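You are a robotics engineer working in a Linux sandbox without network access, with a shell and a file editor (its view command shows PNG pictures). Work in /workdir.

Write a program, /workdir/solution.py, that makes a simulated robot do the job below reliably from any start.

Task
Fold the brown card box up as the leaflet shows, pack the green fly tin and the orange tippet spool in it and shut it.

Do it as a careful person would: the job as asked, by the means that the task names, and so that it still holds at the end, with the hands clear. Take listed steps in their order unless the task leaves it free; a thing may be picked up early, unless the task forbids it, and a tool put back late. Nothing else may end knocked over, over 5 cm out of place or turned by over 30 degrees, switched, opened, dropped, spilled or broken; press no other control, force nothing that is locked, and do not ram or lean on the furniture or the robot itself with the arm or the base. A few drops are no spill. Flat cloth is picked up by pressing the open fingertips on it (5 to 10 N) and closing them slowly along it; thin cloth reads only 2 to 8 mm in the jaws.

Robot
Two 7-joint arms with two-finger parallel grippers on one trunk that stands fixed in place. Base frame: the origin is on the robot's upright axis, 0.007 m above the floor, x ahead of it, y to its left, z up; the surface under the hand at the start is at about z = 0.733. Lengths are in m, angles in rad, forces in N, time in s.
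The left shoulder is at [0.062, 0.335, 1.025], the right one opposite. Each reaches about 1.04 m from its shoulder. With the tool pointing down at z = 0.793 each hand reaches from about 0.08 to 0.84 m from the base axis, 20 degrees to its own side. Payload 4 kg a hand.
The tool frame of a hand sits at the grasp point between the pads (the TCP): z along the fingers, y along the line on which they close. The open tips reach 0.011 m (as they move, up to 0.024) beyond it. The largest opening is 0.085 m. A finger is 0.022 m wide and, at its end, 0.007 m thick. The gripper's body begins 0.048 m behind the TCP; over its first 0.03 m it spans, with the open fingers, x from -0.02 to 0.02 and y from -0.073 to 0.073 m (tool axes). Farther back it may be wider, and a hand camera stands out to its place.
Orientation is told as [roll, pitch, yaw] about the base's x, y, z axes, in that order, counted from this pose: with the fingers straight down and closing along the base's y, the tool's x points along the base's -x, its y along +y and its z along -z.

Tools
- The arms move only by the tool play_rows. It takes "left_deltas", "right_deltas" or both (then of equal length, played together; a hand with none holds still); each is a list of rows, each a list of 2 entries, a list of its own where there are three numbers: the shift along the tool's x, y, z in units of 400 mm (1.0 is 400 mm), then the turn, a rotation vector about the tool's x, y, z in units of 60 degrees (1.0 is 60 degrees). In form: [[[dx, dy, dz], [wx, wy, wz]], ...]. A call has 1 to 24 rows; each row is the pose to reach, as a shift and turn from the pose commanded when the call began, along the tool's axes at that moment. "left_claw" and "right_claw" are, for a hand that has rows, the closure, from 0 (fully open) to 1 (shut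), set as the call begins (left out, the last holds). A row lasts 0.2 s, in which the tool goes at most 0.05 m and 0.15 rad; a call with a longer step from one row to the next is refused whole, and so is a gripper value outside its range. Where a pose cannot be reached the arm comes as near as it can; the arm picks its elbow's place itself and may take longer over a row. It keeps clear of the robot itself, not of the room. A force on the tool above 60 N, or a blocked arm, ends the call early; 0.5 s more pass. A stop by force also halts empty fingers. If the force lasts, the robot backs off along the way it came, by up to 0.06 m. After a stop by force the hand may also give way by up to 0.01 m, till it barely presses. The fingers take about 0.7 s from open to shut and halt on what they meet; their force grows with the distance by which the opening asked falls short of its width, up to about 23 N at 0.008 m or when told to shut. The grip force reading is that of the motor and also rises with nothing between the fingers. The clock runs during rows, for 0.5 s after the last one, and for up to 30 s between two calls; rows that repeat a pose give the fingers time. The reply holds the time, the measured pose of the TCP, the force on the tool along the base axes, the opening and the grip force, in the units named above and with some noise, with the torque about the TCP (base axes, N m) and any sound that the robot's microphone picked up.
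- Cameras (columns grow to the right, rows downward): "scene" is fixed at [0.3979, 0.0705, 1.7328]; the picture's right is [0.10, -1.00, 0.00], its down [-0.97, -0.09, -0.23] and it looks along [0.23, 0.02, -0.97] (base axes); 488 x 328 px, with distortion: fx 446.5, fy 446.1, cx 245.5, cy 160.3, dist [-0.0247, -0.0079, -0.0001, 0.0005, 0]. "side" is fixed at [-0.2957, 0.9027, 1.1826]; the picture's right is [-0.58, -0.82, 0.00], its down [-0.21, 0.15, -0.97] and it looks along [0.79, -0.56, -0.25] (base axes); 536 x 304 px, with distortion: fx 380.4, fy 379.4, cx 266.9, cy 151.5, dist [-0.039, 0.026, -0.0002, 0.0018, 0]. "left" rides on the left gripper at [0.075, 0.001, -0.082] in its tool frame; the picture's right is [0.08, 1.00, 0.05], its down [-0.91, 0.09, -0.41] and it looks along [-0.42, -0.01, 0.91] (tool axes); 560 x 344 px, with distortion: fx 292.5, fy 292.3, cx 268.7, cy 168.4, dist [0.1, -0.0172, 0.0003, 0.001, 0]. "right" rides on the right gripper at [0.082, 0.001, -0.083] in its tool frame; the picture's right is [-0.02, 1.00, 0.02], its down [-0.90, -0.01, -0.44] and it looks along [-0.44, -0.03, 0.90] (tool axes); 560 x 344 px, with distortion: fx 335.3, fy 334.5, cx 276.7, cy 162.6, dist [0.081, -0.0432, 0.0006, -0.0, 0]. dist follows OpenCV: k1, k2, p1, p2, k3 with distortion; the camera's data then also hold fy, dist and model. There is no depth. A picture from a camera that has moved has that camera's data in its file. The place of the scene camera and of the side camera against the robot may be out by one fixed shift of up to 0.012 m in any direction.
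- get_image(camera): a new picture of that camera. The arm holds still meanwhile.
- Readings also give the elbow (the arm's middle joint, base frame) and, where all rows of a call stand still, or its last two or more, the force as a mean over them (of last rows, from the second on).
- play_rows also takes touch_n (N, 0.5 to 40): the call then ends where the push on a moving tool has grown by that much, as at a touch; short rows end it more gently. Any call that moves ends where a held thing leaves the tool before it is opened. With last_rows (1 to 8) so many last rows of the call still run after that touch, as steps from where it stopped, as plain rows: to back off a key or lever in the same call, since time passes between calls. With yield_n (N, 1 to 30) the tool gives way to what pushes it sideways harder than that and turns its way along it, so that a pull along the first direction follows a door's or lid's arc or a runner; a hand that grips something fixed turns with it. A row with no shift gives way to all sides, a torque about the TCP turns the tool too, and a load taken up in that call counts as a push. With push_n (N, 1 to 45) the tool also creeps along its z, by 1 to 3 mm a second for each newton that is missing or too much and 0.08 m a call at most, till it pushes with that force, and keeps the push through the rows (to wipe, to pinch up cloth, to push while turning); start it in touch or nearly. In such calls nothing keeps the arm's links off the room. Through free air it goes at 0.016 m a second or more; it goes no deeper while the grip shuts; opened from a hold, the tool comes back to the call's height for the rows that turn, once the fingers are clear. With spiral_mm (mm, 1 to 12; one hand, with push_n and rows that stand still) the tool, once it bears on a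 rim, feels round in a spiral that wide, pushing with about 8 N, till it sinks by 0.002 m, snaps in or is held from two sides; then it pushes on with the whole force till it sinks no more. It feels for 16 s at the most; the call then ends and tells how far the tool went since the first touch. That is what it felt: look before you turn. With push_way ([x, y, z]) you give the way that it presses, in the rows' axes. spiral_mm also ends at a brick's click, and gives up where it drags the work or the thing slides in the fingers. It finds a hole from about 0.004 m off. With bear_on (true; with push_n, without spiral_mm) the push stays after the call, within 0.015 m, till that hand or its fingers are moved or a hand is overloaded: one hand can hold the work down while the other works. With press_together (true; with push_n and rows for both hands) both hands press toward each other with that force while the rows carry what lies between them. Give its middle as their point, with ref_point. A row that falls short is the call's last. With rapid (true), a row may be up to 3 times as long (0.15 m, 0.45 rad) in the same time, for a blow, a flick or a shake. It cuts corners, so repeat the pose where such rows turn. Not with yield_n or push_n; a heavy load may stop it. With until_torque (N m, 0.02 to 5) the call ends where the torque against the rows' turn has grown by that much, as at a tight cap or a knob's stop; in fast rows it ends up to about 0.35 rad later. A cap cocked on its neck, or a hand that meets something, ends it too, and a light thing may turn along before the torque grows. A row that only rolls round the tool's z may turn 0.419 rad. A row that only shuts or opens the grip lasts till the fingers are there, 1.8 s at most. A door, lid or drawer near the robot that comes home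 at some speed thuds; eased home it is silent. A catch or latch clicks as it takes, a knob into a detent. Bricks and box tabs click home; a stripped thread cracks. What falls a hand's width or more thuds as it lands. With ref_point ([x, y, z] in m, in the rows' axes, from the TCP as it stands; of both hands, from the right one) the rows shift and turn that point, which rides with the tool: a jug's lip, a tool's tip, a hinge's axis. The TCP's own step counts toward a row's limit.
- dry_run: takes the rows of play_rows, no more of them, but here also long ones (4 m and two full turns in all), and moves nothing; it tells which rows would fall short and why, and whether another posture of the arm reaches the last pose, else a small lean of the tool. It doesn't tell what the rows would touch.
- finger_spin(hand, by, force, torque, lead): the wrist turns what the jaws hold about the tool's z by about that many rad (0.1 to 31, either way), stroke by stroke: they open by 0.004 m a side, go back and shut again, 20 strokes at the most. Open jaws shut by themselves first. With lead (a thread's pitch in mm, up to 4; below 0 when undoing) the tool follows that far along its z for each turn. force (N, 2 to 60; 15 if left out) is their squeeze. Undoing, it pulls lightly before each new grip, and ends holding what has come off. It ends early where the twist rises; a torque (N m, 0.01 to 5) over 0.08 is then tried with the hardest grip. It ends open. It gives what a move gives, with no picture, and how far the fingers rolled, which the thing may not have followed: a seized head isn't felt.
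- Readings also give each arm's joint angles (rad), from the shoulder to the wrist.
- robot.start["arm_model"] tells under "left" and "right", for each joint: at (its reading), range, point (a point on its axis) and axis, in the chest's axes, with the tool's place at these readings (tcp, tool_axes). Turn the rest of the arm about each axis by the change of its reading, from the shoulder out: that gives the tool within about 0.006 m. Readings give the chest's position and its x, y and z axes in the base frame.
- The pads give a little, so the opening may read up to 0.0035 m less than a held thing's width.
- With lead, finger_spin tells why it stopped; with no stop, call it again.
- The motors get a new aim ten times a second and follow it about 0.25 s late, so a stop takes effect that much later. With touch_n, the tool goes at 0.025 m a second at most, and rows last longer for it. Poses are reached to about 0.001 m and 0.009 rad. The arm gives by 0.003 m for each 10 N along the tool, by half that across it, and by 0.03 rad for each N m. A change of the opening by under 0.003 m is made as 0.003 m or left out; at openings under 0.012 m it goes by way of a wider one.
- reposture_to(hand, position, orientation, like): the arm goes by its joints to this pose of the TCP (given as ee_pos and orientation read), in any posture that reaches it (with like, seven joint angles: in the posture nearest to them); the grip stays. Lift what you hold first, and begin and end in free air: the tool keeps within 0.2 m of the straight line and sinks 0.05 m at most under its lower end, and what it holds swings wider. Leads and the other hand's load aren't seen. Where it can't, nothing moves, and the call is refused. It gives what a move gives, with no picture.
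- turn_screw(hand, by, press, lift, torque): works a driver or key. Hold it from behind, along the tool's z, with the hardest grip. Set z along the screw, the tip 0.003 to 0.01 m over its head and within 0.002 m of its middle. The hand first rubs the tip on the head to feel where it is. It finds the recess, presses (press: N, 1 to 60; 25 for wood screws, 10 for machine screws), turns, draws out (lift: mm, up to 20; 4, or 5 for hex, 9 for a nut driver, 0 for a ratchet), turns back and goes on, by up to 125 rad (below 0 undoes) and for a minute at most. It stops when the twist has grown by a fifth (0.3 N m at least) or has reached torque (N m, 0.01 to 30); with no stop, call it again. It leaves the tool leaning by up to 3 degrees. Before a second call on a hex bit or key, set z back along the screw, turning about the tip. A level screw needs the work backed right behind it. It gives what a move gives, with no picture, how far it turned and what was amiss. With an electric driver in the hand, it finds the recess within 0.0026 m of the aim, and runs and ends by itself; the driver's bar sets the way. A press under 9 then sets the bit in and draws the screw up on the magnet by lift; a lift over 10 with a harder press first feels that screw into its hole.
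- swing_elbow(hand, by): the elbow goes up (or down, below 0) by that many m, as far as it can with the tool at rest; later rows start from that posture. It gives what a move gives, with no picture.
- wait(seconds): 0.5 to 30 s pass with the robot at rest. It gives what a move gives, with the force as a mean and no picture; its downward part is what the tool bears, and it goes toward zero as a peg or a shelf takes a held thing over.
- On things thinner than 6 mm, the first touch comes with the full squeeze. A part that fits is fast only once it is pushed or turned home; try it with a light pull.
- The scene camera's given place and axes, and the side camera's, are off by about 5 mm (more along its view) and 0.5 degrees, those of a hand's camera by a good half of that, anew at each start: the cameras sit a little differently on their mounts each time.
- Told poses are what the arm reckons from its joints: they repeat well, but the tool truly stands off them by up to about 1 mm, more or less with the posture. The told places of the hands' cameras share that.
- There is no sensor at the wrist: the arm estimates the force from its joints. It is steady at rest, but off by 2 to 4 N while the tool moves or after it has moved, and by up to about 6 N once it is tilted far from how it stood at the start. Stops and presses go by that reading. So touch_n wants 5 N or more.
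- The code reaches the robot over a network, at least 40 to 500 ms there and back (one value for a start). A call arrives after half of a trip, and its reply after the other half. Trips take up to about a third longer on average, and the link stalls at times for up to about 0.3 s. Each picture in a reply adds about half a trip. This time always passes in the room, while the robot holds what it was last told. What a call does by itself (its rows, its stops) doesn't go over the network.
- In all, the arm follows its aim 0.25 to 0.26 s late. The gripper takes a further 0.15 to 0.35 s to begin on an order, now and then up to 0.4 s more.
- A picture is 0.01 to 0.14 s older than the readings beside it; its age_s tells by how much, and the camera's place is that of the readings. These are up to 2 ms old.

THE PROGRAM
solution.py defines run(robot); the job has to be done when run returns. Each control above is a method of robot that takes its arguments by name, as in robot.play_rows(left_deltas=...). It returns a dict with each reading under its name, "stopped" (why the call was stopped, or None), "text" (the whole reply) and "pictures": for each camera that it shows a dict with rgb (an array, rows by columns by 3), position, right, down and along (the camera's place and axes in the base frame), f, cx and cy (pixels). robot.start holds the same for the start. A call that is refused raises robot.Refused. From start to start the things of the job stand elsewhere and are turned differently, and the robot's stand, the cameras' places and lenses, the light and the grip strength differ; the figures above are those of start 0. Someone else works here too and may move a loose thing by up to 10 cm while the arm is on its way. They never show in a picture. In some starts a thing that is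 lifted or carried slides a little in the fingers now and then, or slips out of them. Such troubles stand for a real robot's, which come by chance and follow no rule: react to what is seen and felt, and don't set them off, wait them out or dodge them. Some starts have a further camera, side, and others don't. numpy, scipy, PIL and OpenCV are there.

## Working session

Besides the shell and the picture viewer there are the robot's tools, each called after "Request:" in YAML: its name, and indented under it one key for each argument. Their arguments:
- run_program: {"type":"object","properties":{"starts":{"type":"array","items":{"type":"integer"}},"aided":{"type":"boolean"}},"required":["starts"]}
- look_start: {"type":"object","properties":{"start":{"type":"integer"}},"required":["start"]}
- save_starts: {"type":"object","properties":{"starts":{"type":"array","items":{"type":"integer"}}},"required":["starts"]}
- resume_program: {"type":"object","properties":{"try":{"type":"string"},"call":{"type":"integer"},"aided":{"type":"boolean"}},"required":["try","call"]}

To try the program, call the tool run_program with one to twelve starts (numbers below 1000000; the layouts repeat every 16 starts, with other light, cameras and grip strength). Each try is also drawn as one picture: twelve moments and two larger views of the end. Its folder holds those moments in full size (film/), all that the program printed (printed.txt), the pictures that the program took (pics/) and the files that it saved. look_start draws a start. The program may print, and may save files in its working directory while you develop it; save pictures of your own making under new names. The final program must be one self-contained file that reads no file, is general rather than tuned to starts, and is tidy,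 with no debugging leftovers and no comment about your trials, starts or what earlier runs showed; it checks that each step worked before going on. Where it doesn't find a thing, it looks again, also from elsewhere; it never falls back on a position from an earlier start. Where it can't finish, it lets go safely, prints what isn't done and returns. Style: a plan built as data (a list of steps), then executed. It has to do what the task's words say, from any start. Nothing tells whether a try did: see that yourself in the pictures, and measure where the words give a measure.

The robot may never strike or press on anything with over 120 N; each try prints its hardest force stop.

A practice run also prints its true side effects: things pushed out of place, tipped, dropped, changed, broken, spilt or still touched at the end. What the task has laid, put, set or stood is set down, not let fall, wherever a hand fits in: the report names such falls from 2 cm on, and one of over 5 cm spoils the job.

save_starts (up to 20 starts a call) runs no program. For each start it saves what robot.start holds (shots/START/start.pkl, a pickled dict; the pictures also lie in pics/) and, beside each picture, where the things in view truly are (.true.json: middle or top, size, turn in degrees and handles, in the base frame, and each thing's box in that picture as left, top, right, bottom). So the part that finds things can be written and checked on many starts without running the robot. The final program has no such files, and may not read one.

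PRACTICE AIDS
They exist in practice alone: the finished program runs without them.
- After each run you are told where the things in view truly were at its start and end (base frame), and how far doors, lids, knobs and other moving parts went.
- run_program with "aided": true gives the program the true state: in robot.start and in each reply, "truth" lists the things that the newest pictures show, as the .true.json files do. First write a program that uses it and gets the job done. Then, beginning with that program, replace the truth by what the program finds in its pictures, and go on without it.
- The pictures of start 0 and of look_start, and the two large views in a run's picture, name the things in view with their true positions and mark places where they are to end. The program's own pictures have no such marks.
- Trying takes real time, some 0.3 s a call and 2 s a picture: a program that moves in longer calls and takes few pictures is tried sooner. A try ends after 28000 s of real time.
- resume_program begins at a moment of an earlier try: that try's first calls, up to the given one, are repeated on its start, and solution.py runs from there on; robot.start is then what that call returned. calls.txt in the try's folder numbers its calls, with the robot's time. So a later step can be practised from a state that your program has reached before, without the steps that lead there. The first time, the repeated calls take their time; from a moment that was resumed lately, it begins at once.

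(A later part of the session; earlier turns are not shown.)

Request:
run_program:
  starts: [12,17,19,20,22,23,24,31]
  aided: true

```text
start 12: the program ran to its end; ended at 579 s after 344 calls; force stops 0; side effects: none; picture: runs/048_start12/film.png
truly, at the start (base frame, m): brown card box middle [0.487, 0.263, 0.744], turned 163.0 degrees; green fly tin middle [0.521, 0.589, 0.751], turned 91.0 degrees; brown card box inside top [0.487, 0.262, 0.745], turned 163.0 degrees; orange tippet spool middle [0.611, -0.15, 0.751], turned -93.0 degrees; brown card box lid flap middle [0.412, 0.014, 0.744], turned to -0.0 degrees (shut 90.0, open 0.0); brown card box lid middle [0.436, 0.093, 0.744], turned to -0.0 degrees (shut 90.0, open 0.0); brown card box right front ear middle [0.399, 0.384, 0.744], turned to -0.0 degrees (shut 90.0, open 0.0); brown card box inner wall middle [0.531, 0.41, 0.744], turned to 0.0 degrees (shut 90.0, open 0.0); brown card box right lid wing middle [0.332, 0.12, 0.744], turned to 0.0 degrees (shut 90.0, open 0.0); brown card box wall top middle [0.522, 0.381, 0.744], turned to -0.0 degrees (shut 90.0, open 0.0); brown card box front wall middle [0.513, 0.351, 0.744], turned to -0.0 degrees (shut 90.0, open 0.0); brown card box left lid wing middle [0.538, 0.059, 0.744], turned to 0.0 degrees (shut 90.0, open 0.0); brown card box right side middle [0.373, 0.297, 0.744], turned to -0.0 degrees (shut 90.0, open 0.0); brown card box back wall middle [0.461, 0.175, 0.744], turned to -0.0 degrees (shut 90.0, open 0.0); brown card box right back ear middle [0.347, 0.211, 0.744], turned to 0.0 degrees (shut 90.0, open 0.0); brown card box left front ear middle [0.627, 0.316, 0.744], turned to -0.0 degrees (shut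 90.0, open 0.0)
truly, at the end (base frame, m): brown card box middle [0.483, 0.182, 0.744], turned -178.0 degrees; green fly tin middle [0.53, 0.179, 0.754], turned 93.0 degrees; brown card box inside top [0.483, 0.18, 0.745], turned -178.0 degrees; orange tippet spool middle [0.457, 0.179, 0.754], turned -94.0 degrees; brown card box wall top middle [0.481, 0.243, 0.799], turned to 94.5 degrees (shut 90.0, open 0.0); brown card box lid flap middle [0.482, 0.235, 0.778], turned to 88.4 degrees (shut 90.0, open 0.0); brown card box front wall middle [0.481, 0.246, 0.772], turned to 89.5 degrees (shut 90.0, open 0.0); brown card box back wall middle [0.485, 0.117, 0.772], turned to 87.6 degrees (shut 90.0, open 0.0); brown card box inner wall middle [0.481, 0.239, 0.771], turned to 84.7 degrees (shut 90.0, open 0.0); brown card box right front ear middle [0.419, 0.241, 0.772], turned to 89.6 degrees (shut 90.0, open 0.0); brown card box left front ear middle [0.544, 0.245, 0.771], turned to 89.6 degrees (shut 90.0, open 0.0); brown card box left back ear middle [0.547, 0.123, 0.771], turned to 89.5 degrees (shut 90.0, open 0.0); brown card box lid middle [0.483, 0.175, 0.8], turned to 91.2 degrees (shut 90.0, open 0.0); brown card box right back ear middle [0.423, 0.119, 0.772], turned to 89.5 degrees (shut 90.0, open 0.0); brown card box left lid wing middle [0.569, 0.181, 0.78], turned to 93.2 degrees (shut 90.0, open 0.0); brown card box right lid wing middle [0.397, 0.176, 0.78], turned to 92.1 degrees (shut 90.0, open 0.0)
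truly, parts that move: brown card box lid flap turns from 90 (shut) to 0 (open) degrees: -0 at the start, -0 to 115 on the way, 88.4 at the end; brown card box lid turns from 90 (shut) to 0 (open) degrees: -0 at the start, -0.1 to 91.2 on the way, 91.2 at the end; brown card box right front ear turns from 90 (shut) to 0 (open) degrees: -0 at the start, -24.7 to 152.3 on the way, 89.6 at the end; brown card box inner wall turns from 90 (shut) to 0 (open) degrees: 0 at the start, -0.9 to 108.2 on the way, 84.7 at the end; brown card box right lid wing turns from 90 (shut) to 0 (open) degrees: 0 at the start, 0 to 163.7 on the way, 92.1 at the end; brown card box wall top turns from 90 (shut) to 0 (open) degrees: -0 at the start, -0 to 97.3 on the way, 94.5 at the end; brown card box front wall turns from 90 (shut) to 0 (open) degrees: -0 at the start, -0 to 91.7 on the way, 89.5 at the end; brown card box left lid wing turns from 90 (shut) to 0 (open) degrees: 0 at the start, 0 to 163.8 on the way, 93.2 at the end

start 17: the program ran to its end; ended at 686 s after 345 calls; force stops 0; side effects: none; picture: runs/048_start17/film.png
truly, at the start (base frame, m): brown card box middle [0.538, 0.149, 0.746], turned 5.0 degrees; green fly tin middle [0.669, 0.453, 0.753], turned -81.0 degrees; brown card box inside top [0.538, 0.15, 0.747], turned 5.0 degrees; orange tippet spool middle [0.671, -0.252, 0.752], turned -86.0 degrees; brown card box inner wall middle [0.55, -0.004, 0.746], turned to 0.0 degrees (shut 90.0, open 0.0); brown card box wall top middle [0.548, 0.026, 0.746], turned to -0.0 degrees (shut 90.0, open 0.0); brown card box lid flap middle [0.517, 0.408, 0.746], turned to -0.0 degrees (shut 90.0, open 0.0); brown card box lid middle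 [0.524, 0.326, 0.746], turned to -0.0 degrees (shut 90.0, open 0.0); brown card box front wall middle [0.545, 0.057, 0.746], turned to -0.0 degrees (shut 90.0, open 0.0); brown card box left lid wing middle [0.417, 0.321, 0.746], turned to 0.0 degrees (shut 90.0, open 0.0); brown card box left front ear middle [0.426, 0.049, 0.746], turned to -0.0 degrees (shut 90.0, open 0.0); brown card box right lid wing middle [0.63, 0.338, 0.746], turned to 0.0 degrees (shut 90.0, open 0.0); brown card box back wall middle [0.53, 0.24, 0.746], turned to -0.0 degrees (shut 90.0, open 0.0); brown card box right front ear middle [0.664, 0.068, 0.746], turned to -0.0 degrees (shut 90.0, open 0.0); brown card box left back ear middle [0.412, 0.229, 0.746], turned to 0.0 degrees (shut 90.0, open 0.0); brown card box right back ear middle [0.649, 0.248, 0.746], turned to 0.0 degrees (shut 90.0, open 0.0)
truly, at the end (base frame, m): brown card box middle [0.541, 0.017, 0.746], turned 2.0 degrees; green fly tin middle [0.588, 0.024, 0.756], turned -89.0 degrees; brown card box inside top [0.541, 0.019, 0.747], turned 2.0 degrees; orange tippet spool middle [0.514, 0.024, 0.755], turned -85.0 degrees; brown card box wall top middle [0.543, -0.044, 0.801], turned to 91.1 degrees (shut 90.0, open 0.0); brown card box lid flap middle [0.543, -0.035, 0.78], turned to 88.3 degrees (shut 90.0, open 0.0); brown card box front wall middle [0.544, -0.047, 0.774], turned to 89.5 degrees (shut 90.0, open 0.0); brown card box back wall middle [0.538, 0.082, 0.774], turned to 87.6 degrees (shut 90.0, open 0.0); brown card box inner wall middle [0.543, -0.04, 0.774], turned to 88.2 degrees (shut 90.0, open 0.0); brown card box left front ear middle [0.481, -0.046, 0.774], turned to 89.6 degrees (shut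 90.0, open 0.0); brown card box right front ear middle [0.606, -0.041, 0.774], turned to 89.6 degrees (shut 90.0, open 0.0); brown card box left back ear middle [0.476, 0.076, 0.774], turned to 89.5 degrees (shut 90.0, open 0.0); brown card box lid middle [0.541, 0.024, 0.802], turned to 91.4 degrees (shut 90.0, open 0.0); brown card box right back ear middle [0.601, 0.081, 0.774], turned to 89.5 degrees (shut 90.0, open 0.0); brown card box left lid wing middle [0.455, 0.018, 0.782], turned to 92.1 degrees (shut 90.0, open 0.0); brown card box right lid wing middle [0.626, 0.024, 0.782], turned to 94.0 degrees (shut 90.0, open 0.0)
truly, parts that move: brown card box inner wall turns from 90 (shut) to 0 (open) degrees: 0 at the start, 0 to 109.4 on the way, 88.2 at the end; brown card box wall top turns from 90 (shut) to 0 (open) degrees: -0 at the start, -0.3 to 97.3 on the way, 91.1 at the end; brown card box lid flap turns from 90 (shut) to 0 (open) degrees: -0 at the start, -0 to 114.6 on the way, 88.3 at the end; brown card box lid turns from 90 (shut) to 0 (open) degrees: -0 at the start, -0.2 to 91.4 on the way, 91.4 at the end; brown card box front wall turns from 90 (shut) to 0 (open) degrees: -0 at the start, -0 to 91 on the way, 89.5 at the end; brown card box left lid wing turns from 90 (shut) to 0 (open) degrees: 0 at the start, 0 to 161.8 on the way, 92.1 at the end; brown card box left front ear turns from 90 (shut) to 0 (open) degrees: -0 at the start, -21.9 to 152.1 on the way, 89.6 at the end; brown card box right lid wing turns from 90 (shut) to 0 (open) degrees: 0 at the start, 0 to 161.5 on the way, 94 at the end

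start 19: the program ran to its end; ended at 762 s after 372 calls; force stops 0; side effects: none; picture: runs/048_start19/film.png
truly, at the start (base frame, m): brown card box middle [0.632, -0.01, 0.738], turned 174.0 degrees; green fly tin middle [0.731, 0.26, 0.744], turned 143.0 degrees; brown card box inside top [0.632, -0.011, 0.74], turned 174.0 degrees; orange tippet spool middle [0.691, -0.388, 0.745], turned -111.0 degrees; brown card box right lid wing middle [0.507, -0.179, 0.738], turned to 0.0 degrees (shut 90.0, open 0.0); brown card box lid middle [0.614, -0.187, 0.738], turned to -0.0 degrees (shut 90.0, open 0.0); brown card box lid flap middle [0.605, -0.268, 0.738], turned to -0.0 degrees (shut 90.0, open 0.0); brown card box right back ear middle [0.504, -0.087, 0.738], turned to 0.0 degrees (shut 90.0, open 0.0); brown card box back wall middle [0.623, -0.101, 0.738], turned to -0.0 degrees (shut 90.0, open 0.0); brown card box right side middle [0.514, 0.003, 0.738], turned to -0.0 degrees (shut 90.0, open 0.0); brown card box left lid wing middle [0.72, -0.201, 0.738], turned to 0.0 degrees (shut 90.0, open 0.0); brown card box left back ear middle [0.741, -0.112, 0.738], turned to 0.0 degrees (shut 90.0, open 0.0); brown card box right front ear middle [0.523, 0.092, 0.738], turned to -0.0 degrees (shut 90.0, open 0.0); brown card box left side middle [0.751, -0.022, 0.738], turned to -0.0 degrees (shut 90.0, open 0.0); brown card box front wall middle [0.642, 0.082, 0.738], turned to -0.0 degrees (shut 90.0, open 0.0)
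truly, at the end (base frame, m): brown card box middle [0.582, 0.017, 0.738], turned 178.0 degrees; green fly tin middle [0.627, 0.011, 0.747], turned 89.0 degrees; brown card box inside top [0.582, 0.015, 0.74], turned 178.0 degrees; orange tippet spool middle [0.555, 0.015, 0.748], turned -111.0 degrees; brown card box wall top middle [0.585, 0.078, 0.793], turned to 93.9 degrees (shut 90.0, open 0.0); brown card box lid flap middle [0.585, 0.07, 0.773], turned to 88.4 degrees (shut 90.0, open 0.0); brown card box front wall middle [0.585, 0.081, 0.766], turned to 89.5 degrees (shut 90.0, open 0.0); brown card box back wall middle [0.58, -0.048, 0.766], turned to 87.6 degrees (shut 90.0, open 0.0); brown card box inner wall middle [0.585, 0.074, 0.766], turned to 85.4 degrees (shut 90.0, open 0.0); brown card box right front ear middle [0.523, 0.081, 0.766], turned to 89.6 degrees (shut 90.0, open 0.0); brown card box left front ear middle [0.647, 0.075, 0.766], turned to 89.6 degrees (shut 90.0, open 0.0); brown card box lid middle [0.582, 0.01, 0.795], turned to 91.2 degrees (shut 90.0, open 0.0); brown card box right back ear middle [0.518, -0.041, 0.766], turned to 89.5 degrees (shut 90.0, open 0.0); brown card box left back ear middle [0.642, -0.046, 0.766], turned to 89.5 degrees (shut 90.0, open 0.0); brown card box right lid wing middle [0.497, 0.017, 0.775], turned to 93.8 degrees (shut 90.0, open 0.0); brown card box left lid wing middle [0.668, 0.01, 0.774], turned to 94.2 degrees (shut 90.0, open 0.0)
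truly, parts that move: brown card box right lid wing turns from 90 (shut) to 0 (open) degrees: 0 at the start, 0 to 166.1 on the way, 93.8 at the end; brown card box lid turns from 90 (shut) to 0 (open) degrees: -0 at the start, -0.1 to 91.2 on the way, 91.2 at the end; brown card box lid flap turns from 90 (shut) to 0 (open) degrees: -0 at the start, -0 to 115.1 on the way, 88.4 at the end; brown card box right back ear turns from 90 (shut) to 0 (open) degrees: 0 at the start, -23.8 to 152.4 on the way, 89.5 at the end; brown card box back wall turns from 90 (shut) to 0 (open) degrees: -0 at the start, -0.1 to 90.5 on the way, 87.6 at the end; brown card box right side turns from 90 (shut) to 0 (open) degrees: -0 at the start, -0 to 144.8 on the way, 89.8 at the end; brown card box left lid wing turns from 90 (shut) to 0 (open) degrees: 0 at the start, 0 to 163 on the way, 94.2 at the end; brown card box left back ear turns from 90 (shut) to 0 (open) degrees: 0 at the start, -27.9 to 150.4 on the way, 89.5 at the end

start 20: the program ran to its end; ended at 645 s after 343 calls; force stops 0; side effects: none; picture: runs/048_start20/film.png
truly, at the start (base frame, m): brown card box middle [0.522, 0.113, 0.74], turned 176.0 degrees; green fly tin middle [0.516, 0.496, 0.747], turned -11.0 degrees; brown card box inside top [0.522, 0.111, 0.742], turned 176.0 degrees; orange tippet spool middle [0.675, -0.141, 0.746], turned -40.0 degrees; brown card box lid flap middle [0.504, -0.146, 0.74], turned to -0.0 degrees (shut 90.0, open 0.0); brown card box lid middle [0.51, -0.065, 0.74], turned to -0.0 degrees (shut 90.0, open 0.0); brown card box left lid wing middle [0.616, -0.075, 0.74], turned to 0.0 degrees (shut 90.0, open 0.0); brown card box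 back wall middle [0.516, 0.022, 0.74], turned to -0.0 degrees (shut 90.0, open 0.0); brown card box right lid wing middle [0.403, -0.06, 0.74], turned to 0.0 degrees (shut 90.0, open 0.0); brown card box inner wall middle [0.532, 0.266, 0.74], turned to -0.0 degrees (shut 90.0, open 0.0); brown card box left back ear middle [0.634, 0.015, 0.74], turned to 0.0 degrees (shut 90.0, open 0.0); brown card box wall top middle [0.53, 0.235, 0.74], turned to -0.0 degrees (shut 90.0, open 0.0); brown card box right back ear middle [0.397, 0.031, 0.74], turned to 0.0 degrees (shut 90.0, open 0.0); brown card box front wall middle [0.528, 0.205, 0.74], turned to -0.0 degrees (shut 90.0, open 0.0); brown card box left side middle [0.641, 0.105, 0.74], turned to -0.0 degrees (shut 90.0, open 0.0); brown card box right front ear middle [0.409, 0.211, 0.74], turned to -0.0 degrees (shut 90.0, open 0.0)
truly, at the end (base frame, m): brown card box middle [0.499, 0.145, 0.74], turned -179.0 degrees; green fly tin middle [0.545, 0.143, 0.75], turned -87.0 degrees; brown card box inside top [0.499, 0.143, 0.742], turned -179.0 degrees; orange tippet spool middle [0.472, 0.14, 0.749], turned -41.0 degrees; brown card box wall top middle [0.498, 0.206, 0.795], turned to 94.0 degrees (shut 90.0, open 0.0); brown card box lid flap middle [0.498, 0.198, 0.774], turned to 88.2 degrees (shut 90.0, open 0.0); brown card box front wall middle [0.498, 0.209, 0.768], turned to 89.5 degrees (shut 90.0, open 0.0); brown card box back wall middle [0.501, 0.08, 0.768], turned to 87.7 degrees (shut 90.0, open 0.0); brown card box inner wall middle [0.498, 0.202, 0.768], turned to 85.2 degrees (shut 90.0, open 0.0); brown card box right front ear middle [0.436, 0.204, 0.768], turned to 89.6 degrees (shut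 90.0, open 0.0); brown card box left front ear middle [0.56, 0.207, 0.768], turned to 89.6 degrees (shut 90.0, open 0.0); brown card box right back ear middle [0.438, 0.082, 0.768], turned to 89.5 degrees (shut 90.0, open 0.0); brown card box lid middle [0.5, 0.138, 0.796], turned to 91.4 degrees (shut 90.0, open 0.0); brown card box left back ear middle [0.563, 0.085, 0.768], turned to 89.5 degrees (shut 90.0, open 0.0); brown card box left lid wing middle [0.584, 0.143, 0.776], turned to 96.0 degrees (shut 90.0, open 0.0); brown card box right lid wing middle [0.413, 0.139, 0.776], turned to 92.3 degrees (shut 90.0, open 0.0)
truly, parts that move: brown card box lid flap turns from 90 (shut) to 0 (open) degrees: -0 at the start, -0 to 115.4 on the way, 88.2 at the end; brown card box lid turns from 90 (shut) to 0 (open) degrees: -0 at the start, -0.2 to 91.4 on the way, 91.4 at the end; brown card box left lid wing turns from 90 (shut) to 0 (open) degrees: 0 at the start, 0 to 164.4 on the way, 96 at the end; brown card box back wall turns from 90 (shut) to 0 (open) degrees: -0 at the start, -0.1 to 90.5 on the way, 87.7 at the end; brown card box right lid wing turns from 90 (shut) to 0 (open) degrees: 0 at the start, 0 to 163.8 on the way, 92.3 at the end; brown card box inner wall turns from 90 (shut) to 0 (open) degrees: -0 at the start, -0.7 to 108.8 on the way, 85.2 at the end; brown card box left back ear turns from 90 (shut) to 0 (open) degrees: 0 at the start, -27.9 to 152.2 on the way, 89.5 at the end; brown card box wall top turns from 90 (shut) to 0 (open) degrees: -0 at the start, -0.1 to 97.2 on the way, 94 at the end

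start 22: the program ran to its end; ended at 629 s after 355 calls; force stops 0; side effects: none; picture: runs/048_start22/film.png
truly, at the start (base frame, m): brown card box middle [0.586, 0.143, 0.74], turned -167.0 degrees; green fly tin middle [0.667, 0.491, 0.747], turned -61.0 degrees; brown card box inside top [0.586, 0.141, 0.741], turned -167.0 degrees; orange tippet spool middle [0.727, -0.221, 0.746], turned -76.0 degrees; brown card box inner wall middle [0.551, 0.292, 0.74], turned to -0.0 degrees (shut 90.0, open 0.0); brown card box wall top middle [0.558, 0.262, 0.74], turned to -0.0 degrees (shut 90.0, open 0.0); brown card box front wall middle [0.565, 0.232, 0.74], turned to -0.0 degrees (shut 90.0, open 0.0); brown card box right front ear middle [0.45, 0.203, 0.74], turned to -0.0 degrees (shut 90.0, open 0.0); brown card box right lid wing middle [0.523, -0.058, 0.74], turned to 0.0 degrees (shut 90.0, open 0.0); brown card box left front ear middle [0.681, 0.257, 0.74], turned to -0.0 degrees (shut 90.0, open 0.0); brown card box lid flap middle [0.645, -0.111, 0.74], turned to -0.0 degrees (shut 90.0, open 0.0); brown card box lid middle [0.626, -0.031, 0.74], turned to -0.0 degrees (shut 90.0, open 0.0); brown card box right back ear middle [0.49, 0.028, 0.74], turned to 0.0 degrees (shut 90.0, open 0.0); brown card box right side middle [0.47, 0.116, 0.74], turned to -0.0 degrees (shut 90.0, open 0.0); brown card box left side middle [0.702, 0.17, 0.74], turned to -0.0 degrees (shut 90.0, open 0.0); brown card box back wall middle [0.607, 0.053, 0.74], turned to -0.0 degrees (shut 90.0, open 0.0)
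truly, at the end (base frame, m): brown card box middle [0.548, 0.034, 0.74], turned -179.0 degrees; green fly tin middle [0.593, 0.031, 0.75], turned -87.0 degrees; brown card box inside top [0.548, 0.032, 0.741], turned -179.0 degrees; orange tippet spool middle [0.521, 0.032, 0.749], turned -76.0 degrees; brown card box wall top middle [0.547, 0.095, 0.795], turned to 93.9 degrees (shut 90.0, open 0.0); brown card box lid flap middle [0.547, 0.087, 0.775], turned to 88.5 degrees (shut 90.0, open 0.0); brown card box front wall middle [0.547, 0.098, 0.768], turned to 89.5 degrees (shut 90.0, open 0.0); brown card box back wall middle [0.55, -0.031, 0.768], turned to 87.6 degrees (shut 90.0, open 0.0); brown card box inner wall middle [0.547, 0.091, 0.767], turned to 85.3 degrees (shut 90.0, open 0.0); brown card box right front ear middle [0.485, 0.094, 0.768], turned to 89.6 degrees (shut 90.0, open 0.0); brown card box left front ear middle [0.609, 0.096, 0.768], turned to 89.6 degrees (shut 90.0, open 0.0); brown card box lid middle [0.549, 0.027, 0.796], turned to 91.1 degrees (shut 90.0, open 0.0); brown card box right back ear middle [0.488, -0.028, 0.768], turned to 89.5 degrees (shut 90.0, open 0.0); brown card box left back ear middle [0.612, -0.025, 0.768], turned to 89.5 degrees (shut 90.0, open 0.0); brown card box left lid wing middle [0.634, 0.032, 0.776], turned to 93.7 degrees (shut 90.0, open 0.0); brown card box right lid wing middle [0.462, 0.028, 0.776], turned to 91.2 degrees (shut 90.0, open 0.0)
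truly, parts that move: brown card box inner wall turns from 90 (shut) to 0 (open) degrees: -0 at the start, -0 to 109.2 on the way, 85.3 at the end; brown card box wall top turns from 90 (shut) to 0 (open) degrees: -0 at the start, -1.4 to 97.2 on the way, 93.9 at the end; brown card box front wall turns from 90 (shut) to 0 (open) degrees: -0 at the start, -0 to 91.8 on the way, 89.5 at the end; brown card box right front ear turns from 90 (shut) to 0 (open) degrees: -0 at the start, -26.3 to 152.4 on the way, 89.6 at the end; brown card box right lid wing turns from 90 (shut) to 0 (open) degrees: 0 at the start, 0 to 161.6 on the way, 91.2 at the end; brown card box left front ear turns from 90 (shut) to 0 (open) degrees: -0 at the start, -27.9 to 150 on the way, 89.6 at the end; brown card box lid flap turns from 90 (shut) to 0 (open) degrees: -0 at the start, -0 to 116.9 on the way, 88.5 at the end; brown card box lid turns from 90 (shut) to 0 (open) degrees: -0 at the start, -0.1 to 91.1 on the way, 91.1 at the end

start 23: the program ran to its end; ended at 754 s after 435 calls; force stops 0; side effects: none; picture: runs/048_start23/film.png
truly, at the start (base frame, m): brown card box middle [0.586, 0.046, 0.742], turned 174.0 degrees; green fly tin middle [0.646, 0.337, 0.748], turned -15.0 degrees; brown card box inside top [0.586, 0.044, 0.743], turned 174.0 degrees; orange tippet spool middle [0.69, -0.264, 0.748], turned -111.0 degrees; brown card box inner wall middle [0.603, 0.198, 0.742], turned to -0.0 degrees (shut 90.0, open 0.0); brown card box lid middle [0.566, -0.131, 0.742], turned to -0.0 degrees (shut 90.0, open 0.0); brown card box lid flap middle [0.557, -0.213, 0.742], turned to -0.0 degrees (shut 90.0, open 0.0); brown card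 box right lid wing middle [0.46, -0.122, 0.742], turned to 0.0 degrees (shut 90.0, open 0.0); brown card box wall top middle [0.6, 0.168, 0.742], turned to -0.0 degrees (shut 90.0, open 0.0); brown card box back wall middle [0.576, -0.046, 0.742], turned to -0.0 degrees (shut 90.0, open 0.0); brown card box right front ear middle [0.478, 0.148, 0.742], turned to -0.0 degrees (shut 90.0, open 0.0); brown card box front wall middle [0.597, 0.137, 0.742], turned to -0.0 degrees (shut 90.0, open 0.0); brown card box right back ear middle [0.458, -0.031, 0.742], turned to 0.0 degrees (shut 90.0, open 0.0); brown card box left lid wing middle [0.673, -0.146, 0.742], turned to 0.0 degrees (shut 90.0, open 0.0); brown card box left back ear middle [0.694, -0.057, 0.742], turned to 0.0 degrees (shut 90.0, open 0.0); brown card box right side middle [0.468, 0.059, 0.742], turned to -0.0 degrees (shut 90.0, open 0.0)
truly, at the end (base frame, m): brown card box middle [0.551, 0.061, 0.742], turned 177.0 degrees; green fly tin middle [0.596, 0.055, 0.751], turned 88.0 degrees; brown card box inside top [0.551, 0.059, 0.743], turned 177.0 degrees; orange tippet spool middle [0.524, 0.061, 0.751], turned -112.0 degrees; brown card box wall top middle [0.554, 0.122, 0.796], turned to 94.0 degrees (shut 90.0, open 0.0); brown card box lid flap middle [0.553, 0.113, 0.776], turned to 88.3 degrees (shut 90.0, open 0.0); brown card box front wall middle [0.554, 0.125, 0.769], turned to 89.5 degrees (shut 90.0, open 0.0); brown card box back wall middle [0.548, -0.005, 0.769], turned to 87.6 degrees (shut 90.0, open 0.0); brown card box inner wall middle [0.554, 0.118, 0.769], turned to 85.3 degrees (shut 90.0, open 0.0); brown card box right front ear middle [0.492, 0.124, 0.769], turned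 to 89.6 degrees (shut 90.0, open 0.0); brown card box left front ear middle [0.616, 0.119, 0.769], turned to 89.6 degrees (shut 90.0, open 0.0); brown card box left back ear middle [0.61, -0.003, 0.769], turned to 89.5 degrees (shut 90.0, open 0.0); brown card box lid middle [0.551, 0.053, 0.798], turned to 91.3 degrees (shut 90.0, open 0.0); brown card box right back ear middle [0.486, 0.003, 0.769], turned to 89.5 degrees (shut 90.0, open 0.0); brown card box left lid wing middle [0.636, 0.053, 0.778], turned to 95.1 degrees (shut 90.0, open 0.0); brown card box right lid wing middle [0.464, 0.061, 0.778], turned to 91.5 degrees (shut 90.0, open 0.0)
truly, parts that move: brown card box inner wall turns from 90 (shut) to 0 (open) degrees: -0 at the start, -0 to 109.1 on the way, 85.3 at the end; brown card box lid turns from 90 (shut) to 0 (open) degrees: -0 at the start, -0.1 to 91.3 on the way, 91.3 at the end; brown card box lid flap turns from 90 (shut) to 0 (open) degrees: -0 at the start, -0 to 111.4 on the way, 88.3 at the end; brown card box right lid wing turns from 90 (shut) to 0 (open) degrees: 0 at the start, 0 to 162.4 on the way, 91.5 at the end; brown card box wall top turns from 90 (shut) to 0 (open) degrees: -0 at the start, -0.8 to 97.2 on the way, 94 at the end; brown card box back wall turns from 90 (shut) to 0 (open) degrees: -0 at the start, -0.1 to 90.5 on the way, 87.6 at the end; brown card box right front ear turns from 90 (shut) to 0 (open) degrees: -0 at the start, -57.6 to 151.3 on the way, 89.6 at the end; brown card box front wall turns from 90 (shut) to 0 (open) degrees: -0 at the start, -0 to 91.4 on the way, 89.5 at the end

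start 24: the program ran to its end; ended at 771 s after 395 calls; force stops 1, the hardest at 60 N; side effects: none; picture: runs/048_start24/film.png
truly, at the start (base frame, m): brown card box middle [0.553, -0.052, 0.738], turned 157.0 degrees; green fly tin middle [0.703, 0.244, 0.745], turned 77.0 degrees; brown card box inside top [0.552, -0.053, 0.74], turned 157.0 degrees; orange tippet spool middle [0.583, -0.398, 0.745], turned -118.0 degrees; brown card box left lid wing middle [0.579, -0.26, 0.738], turned to 0.0 degrees (shut 90.0, open 0.0); brown card box lid flap middle [0.449, -0.29, 0.738], turned to -0.0 degrees (shut 90.0, open 0.0); brown card box lid middle [0.482, -0.215, 0.738], turned to -0.0 degrees (shut 90.0, open 0.0); brown card box left back ear middle [0.626, -0.182, 0.738], turned to 0.0 degrees (shut 90.0, open 0.0); brown card box back wall middle [0.516, -0.136, 0.738], turned to -0.0 degrees (shut 90.0, open 0.0); brown card box right front ear middle [0.479, 0.078, 0.738], turned to -0.0 degrees (shut 90.0, open 0.0); brown card box inner wall middle [0.613, 0.089, 0.738], turned to 0.0 degrees (shut 90.0, open 0.0); brown card box wall top middle [0.601, 0.061, 0.738], turned to -0.0 degrees (shut 90.0, open 0.0); brown card box front wall middle [0.589, 0.033, 0.738], turned to -0.0 degrees (shut 90.0, open 0.0); brown card box right lid wing middle [0.382, -0.175, 0.738], turned to 0.0 degrees (shut 90.0, open 0.0); brown card box left side middle [0.662, -0.099, 0.738], turned to -0.0 degrees (shut 90.0, open 0.0); brown card box right side middle [0.443, -0.004, 0.738], turned to -0.0 degrees (shut 90.0, open 0.0)
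truly, at the end (base frame, m): brown card box middle [0.51, -0.049, 0.738], turned -178.0 degrees; green fly tin middle [0.557, -0.052, 0.748], turned 94.0 degrees; brown card box inside top [0.51, -0.051, 0.74], turned -178.0 degrees; orange tippet spool middle [0.483, -0.053, 0.748], turned -118.0 degrees; brown card box wall top middle [0.507, 0.012, 0.793], turned to 89.9 degrees (shut 90.0, open 0.0); brown card box lid flap middle [0.508, 0.003, 0.773], turned to 88.5 degrees (shut 90.0, open 0.0); brown card box front wall middle [0.507, 0.015, 0.766], turned to 89.5 degrees (shut 90.0, open 0.0); brown card box back wall middle [0.512, -0.115, 0.766], turned to 87.6 degrees (shut 90.0, open 0.0); brown card box inner wall middle [0.507, 0.008, 0.766], turned to 89.4 degrees (shut 90.0, open 0.0); brown card box right front ear middle [0.445, 0.009, 0.766], turned to 89.6 degrees (shut 90.0, open 0.0); brown card box left front ear middle [0.569, 0.014, 0.766], turned to 89.6 degrees (shut 90.0, open 0.0); brown card box lid middle [0.51, -0.057, 0.795], turned to 91.1 degrees (shut 90.0, open 0.0); brown card box right back ear middle [0.45, -0.113, 0.766], turned to 89.5 degrees (shut 90.0, open 0.0); brown card box left back ear middle [0.574, -0.108, 0.766], turned to 89.5 degrees (shut 90.0, open 0.0); brown card box right lid wing middle [0.425, -0.056, 0.775], turned to 95.7 degrees (shut 90.0, open 0.0); brown card box left lid wing middle [0.595, -0.05, 0.775], turned to 96.3 degrees (shut 90.0, open 0.0)
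truly, parts that move: brown card box left lid wing turns from 90 (shut) to 0 (open) degrees: 0 at the start, 0 to 162.3 on the way, 96.3 at the end; brown card box lid flap turns from 90 (shut) to 0 (open) degrees: -0 at the start, -0 to 114.8 on the way, 88.5 at the end; brown card box lid turns from 90 (shut) to 0 (open) degrees: -0 at the start, -0.1 to 91.1 on the way, 91.1 at the end; brown card box left back ear turns from 90 (shut) to 0 (open) degrees: 0 at the start, -27.9 to 150.5 on the way, 89.5 at the end; brown card box back wall turns from 90 (shut) to 0 (open) degrees: -0 at the start, -0.1 to 90.5 on the way, 87.6 at the end; brown card box right front ear turns from 90 (shut) to 0 (open) degrees: -0 at the start, -35.1 to 155.8 on the way, 89.6 at the end; brown card box inner wall turns from 90 (shut) to 0 (open) degrees: 0 at the start, 0 to 108.8 on the way, 89.4 at the end; brown card box wall top turns from 90 (shut) to 0 (open) degrees: -0 at the start, -0 to 97.3 on the way, 89.9 at the end

start 31: the program ran to its end; ended at 659 s after 390 calls; force stops 0; side effects: none; picture: runs/048_start31/film.png
truly, at the start (base frame, m): brown card box middle [0.599, -0.155, 0.746], turned 128.0 degrees; green fly tin middle [0.783, 0.121, 0.752], turned -67.0 degrees; brown card box inside top [0.598, -0.156, 0.747], turned 128.0 degrees; orange tippet spool middle [0.7, -0.493, 0.753], turned -88.0 degrees; brown card box left lid wing middle [0.524, -0.352, 0.746], turned to 0.0 degrees (shut 90.0, open 0.0); brown card box right front ear middle [0.596, -0.006, 0.746], turned to -0.0 degrees (shut 90.0, open 0.0); brown card box left back ear middle [0.603, -0.305, 0.746], turned to 0.0 degrees (shut 90.0, open 0.0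); brown card box lid middle [0.46, -0.266, 0.746], turned to -0.0 degrees (shut 90.0, open 0.0); brown card box back wall middle [0.528, -0.212, 0.746], turned to -0.0 degrees (shut 90.0, open 0.0); brown card box lid flap middle [0.396, -0.317, 0.746], turned to 0.0 degrees (shut 90.0, open 0.0); brown card box right side middle [0.525, -0.062, 0.746], turned to 0.0 degrees (shut 90.0, open 0.0); brown card box left side middle [0.674, -0.249, 0.746], turned to -0.0 degrees (shut 90.0, open 0.0); brown card box right lid wing middle [0.391, -0.184, 0.746], turned to 0.0 degrees (shut 90.0, open 0.0); brown card box right back ear middle [0.455, -0.118, 0.746], turned to 0.0 degrees (shut 90.0, open 0.0); brown card box front wall middle [0.671, -0.098, 0.746], turned to -0.0 degrees (shut 90.0, open 0.0); brown card box wall top middle [0.696, -0.079, 0.746], turned to -0.0 degrees (shut 90.0, open 0.0)
truly, at the end (base frame, m): brown card box middle [0.58, -0.043, 0.746], turned 172.0 degrees; green fly tin middle [0.624, -0.055, 0.755], turned 82.0 degrees; brown card box inside top [0.58, -0.045, 0.747], turned 172.0 degrees; orange tippet spool middle [0.553, -0.04, 0.756], turned -49.0 degrees; brown card box wall top middle [0.589, 0.017, 0.801], turned to 89.8 degrees (shut 90.0, open 0.0); brown card box back wall middle [0.571, -0.108, 0.773], turned to 87.6 degrees (shut 90.0, open 0.0); brown card box lid flap middle [0.588, 0.009, 0.78], turned to 88.4 degrees (shut 90.0, open 0.0); brown card box front wall middle [0.59, 0.021, 0.773], turned to 89.5 degrees (shut 90.0, open 0.0); brown card box inner wall middle [0.589, 0.014, 0.774], turned to 89.4 degrees (shut 90.0, open 0.0); brown card box left front ear middle [0.651, 0.008, 0.773], turned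 to 89.6 degrees (shut 90.0, open 0.0); brown card box left back ear middle [0.633, -0.112, 0.773], turned to 89.5 degrees (shut 90.0, open 0.0); brown card box lid middle [0.579, -0.05, 0.802], turned to 91.2 degrees (shut 90.0, open 0.0); brown card box right back ear middle [0.51, -0.094, 0.773], turned to 89.5 degrees (shut 90.0, open 0.0); brown card box right front ear middle [0.528, 0.026, 0.773], turned to 89.6 degrees (shut 90.0, open 0.0); brown card box left lid wing middle [0.664, -0.059, 0.782], turned to 94.5 degrees (shut 90.0, open 0.0); brown card box right lid wing middle [0.494, -0.034, 0.782], turned to 92.0 degrees (shut 90.0, open 0.0)
truly, parts that move: brown card box left lid wing turns from 90 (shut) to 0 (open) degrees: 0 at the start, 0 to 162.7 on the way, 94.5 at the end; brown card box right front ear turns from 90 (shut) to 0 (open) degrees: -0 at the start, -27.9 to 152.3 on the way, 89.6 at the end; brown card box left back ear turns from 90 (shut) to 0 (open) degrees: 0 at the start, -28.3 to 149.3 on the way, 89.5 at the end; brown card box lid turns from 90 (shut) to 0 (open) degrees: -0 at the start, -0.2 to 91.2 on the way, 91.2 at the end; brown card box back wall turns from 90 (shut) to 0 (open) degrees: -0 at the start, -0.1 to 90.5 on the way, 87.6 at the end; brown card box lid flap turns from 90 (shut) to 0 (open) degrees: 0 at the start, 0 to 112.9 on the way, 88.4 at the end; brown card box right side turns from 90 (shut) to 0 (open) degrees: 0 at the start, 0 to 146.6 on the way, 90.1 at the end; brown card box left side turns from 90 (shut) to 0 (open) degrees: -0 at the start, -0 to 147 on the way, 90.1 at the end
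```

```bash
cd /workdir && ./S 048
```

```text
-- 048_start12: [17] DONE; [17] real 914; 
   looks/step: 
-- 048_start17: [17] DONE; [17] real 1075; 
   looks/step: 
-- 048_start19: [17] DONE; [17] real 1155; 
   looks/step: 11:2 
-- 048_start20: [17] DONE; [17] real 969; 
   looks/step: 
-- 048_start22: [17] DONE; [17] real 948; 
   looks/step: 2:2 
-- 048_start23: [2] !! hands 3 mm apart at [7 -9 51] in call 40; [14] HITCH tin packed: stopped in row 8 (left hand): the held thing left the tool; the commanded pose is ; [14] !! hands 4 mm apart at [-15 96 319] in call 339; [14] HITCH tin packed: stopped in row 5 (left hand): the held thing left the tool; the commanded pose is ; [14] !! hands 5 mm apart at [-7 97 319] in call 362; [17] DONE; [17] real 1150; 
   looks/step: 2:3 14:3 
-- 048_start24: [11] HITCH near wing up: stopped in row 4 (right hand): the force on the tool passed its limit at 60 N (t; [17] DONE; [17] real 1193; 
   looks/step: 1:2 2:2 11:3 
-- 048_start31: [2] !! share 0.89; [5] !! share 0.91; [16] HITCH spool packed: the spool is not in the fingers; [16] HITCH spool packed: out of reach; [17] DONE; [17] real 1028; 
   looks/step: 1:2 2:2 16:2 
```

```bash
cd /workdir && echo 23; W=135 ./V 048_start23 14 1,62 | grep -v -E "let_go|seen-true|clear_view"; echo 31; W=150 ./V 048_start31 16 1,30 | grep -v -E "seen-true|clear_view"
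```

```text
23
== 14 tin packed (call 318)
#319 567s pick: B[0.1 278.7 199.8]f[0 2 -1] box[-0.4 -0.6 -0.7 0.2] 
#320 571s pick: F[-83.3 -280.5 59.9]f[0 -1 -0]w85 
   found tin left [-82 -283 73 47] [-83 -283 77 48]
#322 573s pick: F[-82.1 -283.4 32.0]f[0 1 -2]w85 
#323 575s pick: F[-82.6 -282.7 12.7]f[1 0 -0]w85 
#324 577s pick: F[-82.4 -282.5 -0.3]f[1 0 -0]w48 
#325 578s pick: F[-82.1 -282.8 11.8]f[0 0 -1]w48 tin[-83 -283 17]t0 
#326 580s pack: F[-60.0 -188.1 85.2]f[1 -1 -0]w22 tin[-65 -225 7]t0 stopped in row 8 (left hand): the held thing left the tool; the com
HITCH tin packed: stopped in row 8 (left hand): the held thing left the tool; the commanded pose is now the measured
#335 594s lies_inside: F[0.2 8.9 109.9]f[1 0 -1]w85 
   found tin left None [-66 -232 77 48]
#337 597s search: F[49.3 10.2 180.4]f[-1 0 0]w85 
   found tin left None [-66 -232 77 48]
   !! hands 4 mm apart at [-15 96 319] in call 339
#339 598s search: F[-20.3 40.6 200.0]f[1 -0 -0]w85 
   found tin left None [-66 -232 77 48]
   found tin scene [-65 -231 77 49] [-66 -232 77 48]
#344 609s pick: B[-0.6 280.7 199.9]f[1 2 -0] 
#345 613s pick: F[-65.6 -230.6 60.1]f[2 -0 -0]w85 
   found tin left [-65 -233 74 47] [-66 -232 77 48]
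#347 615s pick: F[-64.6 -232.9 33.0]f[-0 1 -0]w85 
#348 616s pick: F[-64.7 -232.6 12.6]f[-0 0 -1]w85 
#349 618s pick: F[-64.8 -232.6 -0.0]f[-0 -0 -0]w48 
#350 620s pick: F[-65.0 -233.0 12.9]f[0 -0 -1]w48 tin[-66 -233 18]t0 
#351 621s pack: F[-56.7 -202.8 76.7]f[2 1 -1]w6 tin[-62 -221 7]t0 stopped in row 5 (left hand): the held thing left the tool; the comma
HITCH tin packed: stopped in row 5 (left hand): the held thing left the tool; the commanded pose is now the measured
#358 630s lies_inside: F[-0.5 9.5 109.8]f[1 -2 -1]w84 
   found tin left None [-63 -221 77 48]
#360 632s search: F[50.0 10.0 179.2]f[1 -1 -1]w85 
   found tin left None [-63 -221 77 48]
   !! hands 5 mm apart at [-7 97 319] in call 362
#362 633s search: F[-20.1 39.6 200.0]f[1 1 -1]w85 
   found tin left None [-63 -221 77 48]
   found tin scene [-62 -220 77 49] [-63 -221 77 48]
#367 645s pick: B[-0.3 280.0 199.7]f[-0 2 0] 
#368 649s pick: F[-62.3 -220.0 59.8]f[-0 -0 -0]w85 
   found tin left [-61 -222 73 47] [-63 -221 77 48]
#370 650s pick: F[-61.0 -221.3 32.1]f[0 -1 -0]w85 
#371 652s pick: F[-60.9 -222.3 12.1]f[1 0 -1]w85 
#372 654s pick: F[-61.3 -221.8 -0.4]f[1 -0 -0]w48 
#373 655s pick: F[-60.7 -222.0 12.2]f[2 -0 -1]w48 tin[-63 -222 17]t0 
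#374 659s pack: F[-25.9 4.9 84.4]f[1 -1 -1]w48 tin[-26 3 89]t0 
#375 662s set_down: F[-26.3 5.3 5.2]f[1 -0 4]w48 tin[-26 4 10]t0 
#376 663s set_down: F[-25.5 5.1 5.0]f[-0 -0 1]w57 
#377 664s set_down: F[-25.8 4.7 91.4]f[1 -0 -2]w57 
#382 669s lies_inside: F[0.1 9.0 110.4]f[0 1 -1]w85 
   found tin left [-26 6 75 48] [-26 4 77 48]
== 15 tin moved up (call 383)
31
== 16 spool packed (call 325)
#326 556s pick: F[0.3 -180.9 199.9]f[-2 -1 0]w85 
#327 560s pick: B[-180.7 571.6 65.8]f[1 -0 -2]w85 
   found spool right None [-183 425 50 50]
#329 561s search: B[-129.7 570.7 134.9]f[1 0 -2]w85 
   found spool right [-184 425 49 49] [-183 425 50 50]
#331 563s pick: B[-182.6 574.8 37.0]f[2 0 -0]w85 
#332 565s pick: B[-182.5 575.0 17.3]f[2 1 1]w85 
#333 567s pick: B[-182.5 575.0 4.5]f[2 1 1] 
HITCH spool packed: the spool is not in the fingers
#334 570s let_go: F[0.2 -180.4 209.9]f[-3 -1 -0]w85 B[-179.8 690.8 9.1]f[1 -0 -2]  right hand out of reach, approached as far as the arm can: row 11 (
HITCH spool packed: out of reach
#340 580s lies_inside: F[0.1 -70.1 200.4]f[-3 -1 -2]w85 
   found spool left None [-185 425 50 50]
#342 582s search: F[50.6 -70.3 270.4]f[-4 -3 -0]w85 
   found spool left None [-185 425 50 50]
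#344 583s search: F[-19.2 -40.5 290.4]f[-0 -3 0]w85 
   found spool left None [-185 425 50 50]
   found spool scene [-183 421 50 44] [-185 425 50 50]
#349 593s pick: F[0.4 -179.5 199.6]f[-3 -0 1]w85 
#350 596s pick: B[-183.2 420.7 60.2]f[3 0 -1]w85 
   found spool right [-182 425 55 50] [-185 425 50 50]
#352 597s pick: B[-182.6 425.2 32.2]f[2 -1 -1]w85 
#353 599s pick: B[-182.3 425.3 11.6]f[2 0 -1]w85 
#354 601s pick: B[-182.3 425.2 -1.0]f[2 -0 -1]w50 spool[-184 423 8]t0 
#355 602s pick: B[-182.2 425.2 12.6]f[2 0 -2]w50 spool[-184 423 18]t0 
#356 608s pack: B[-73.8 27.9 102.2]f[2 -1 -2]w50 spool[-73 26 108]t9 
```

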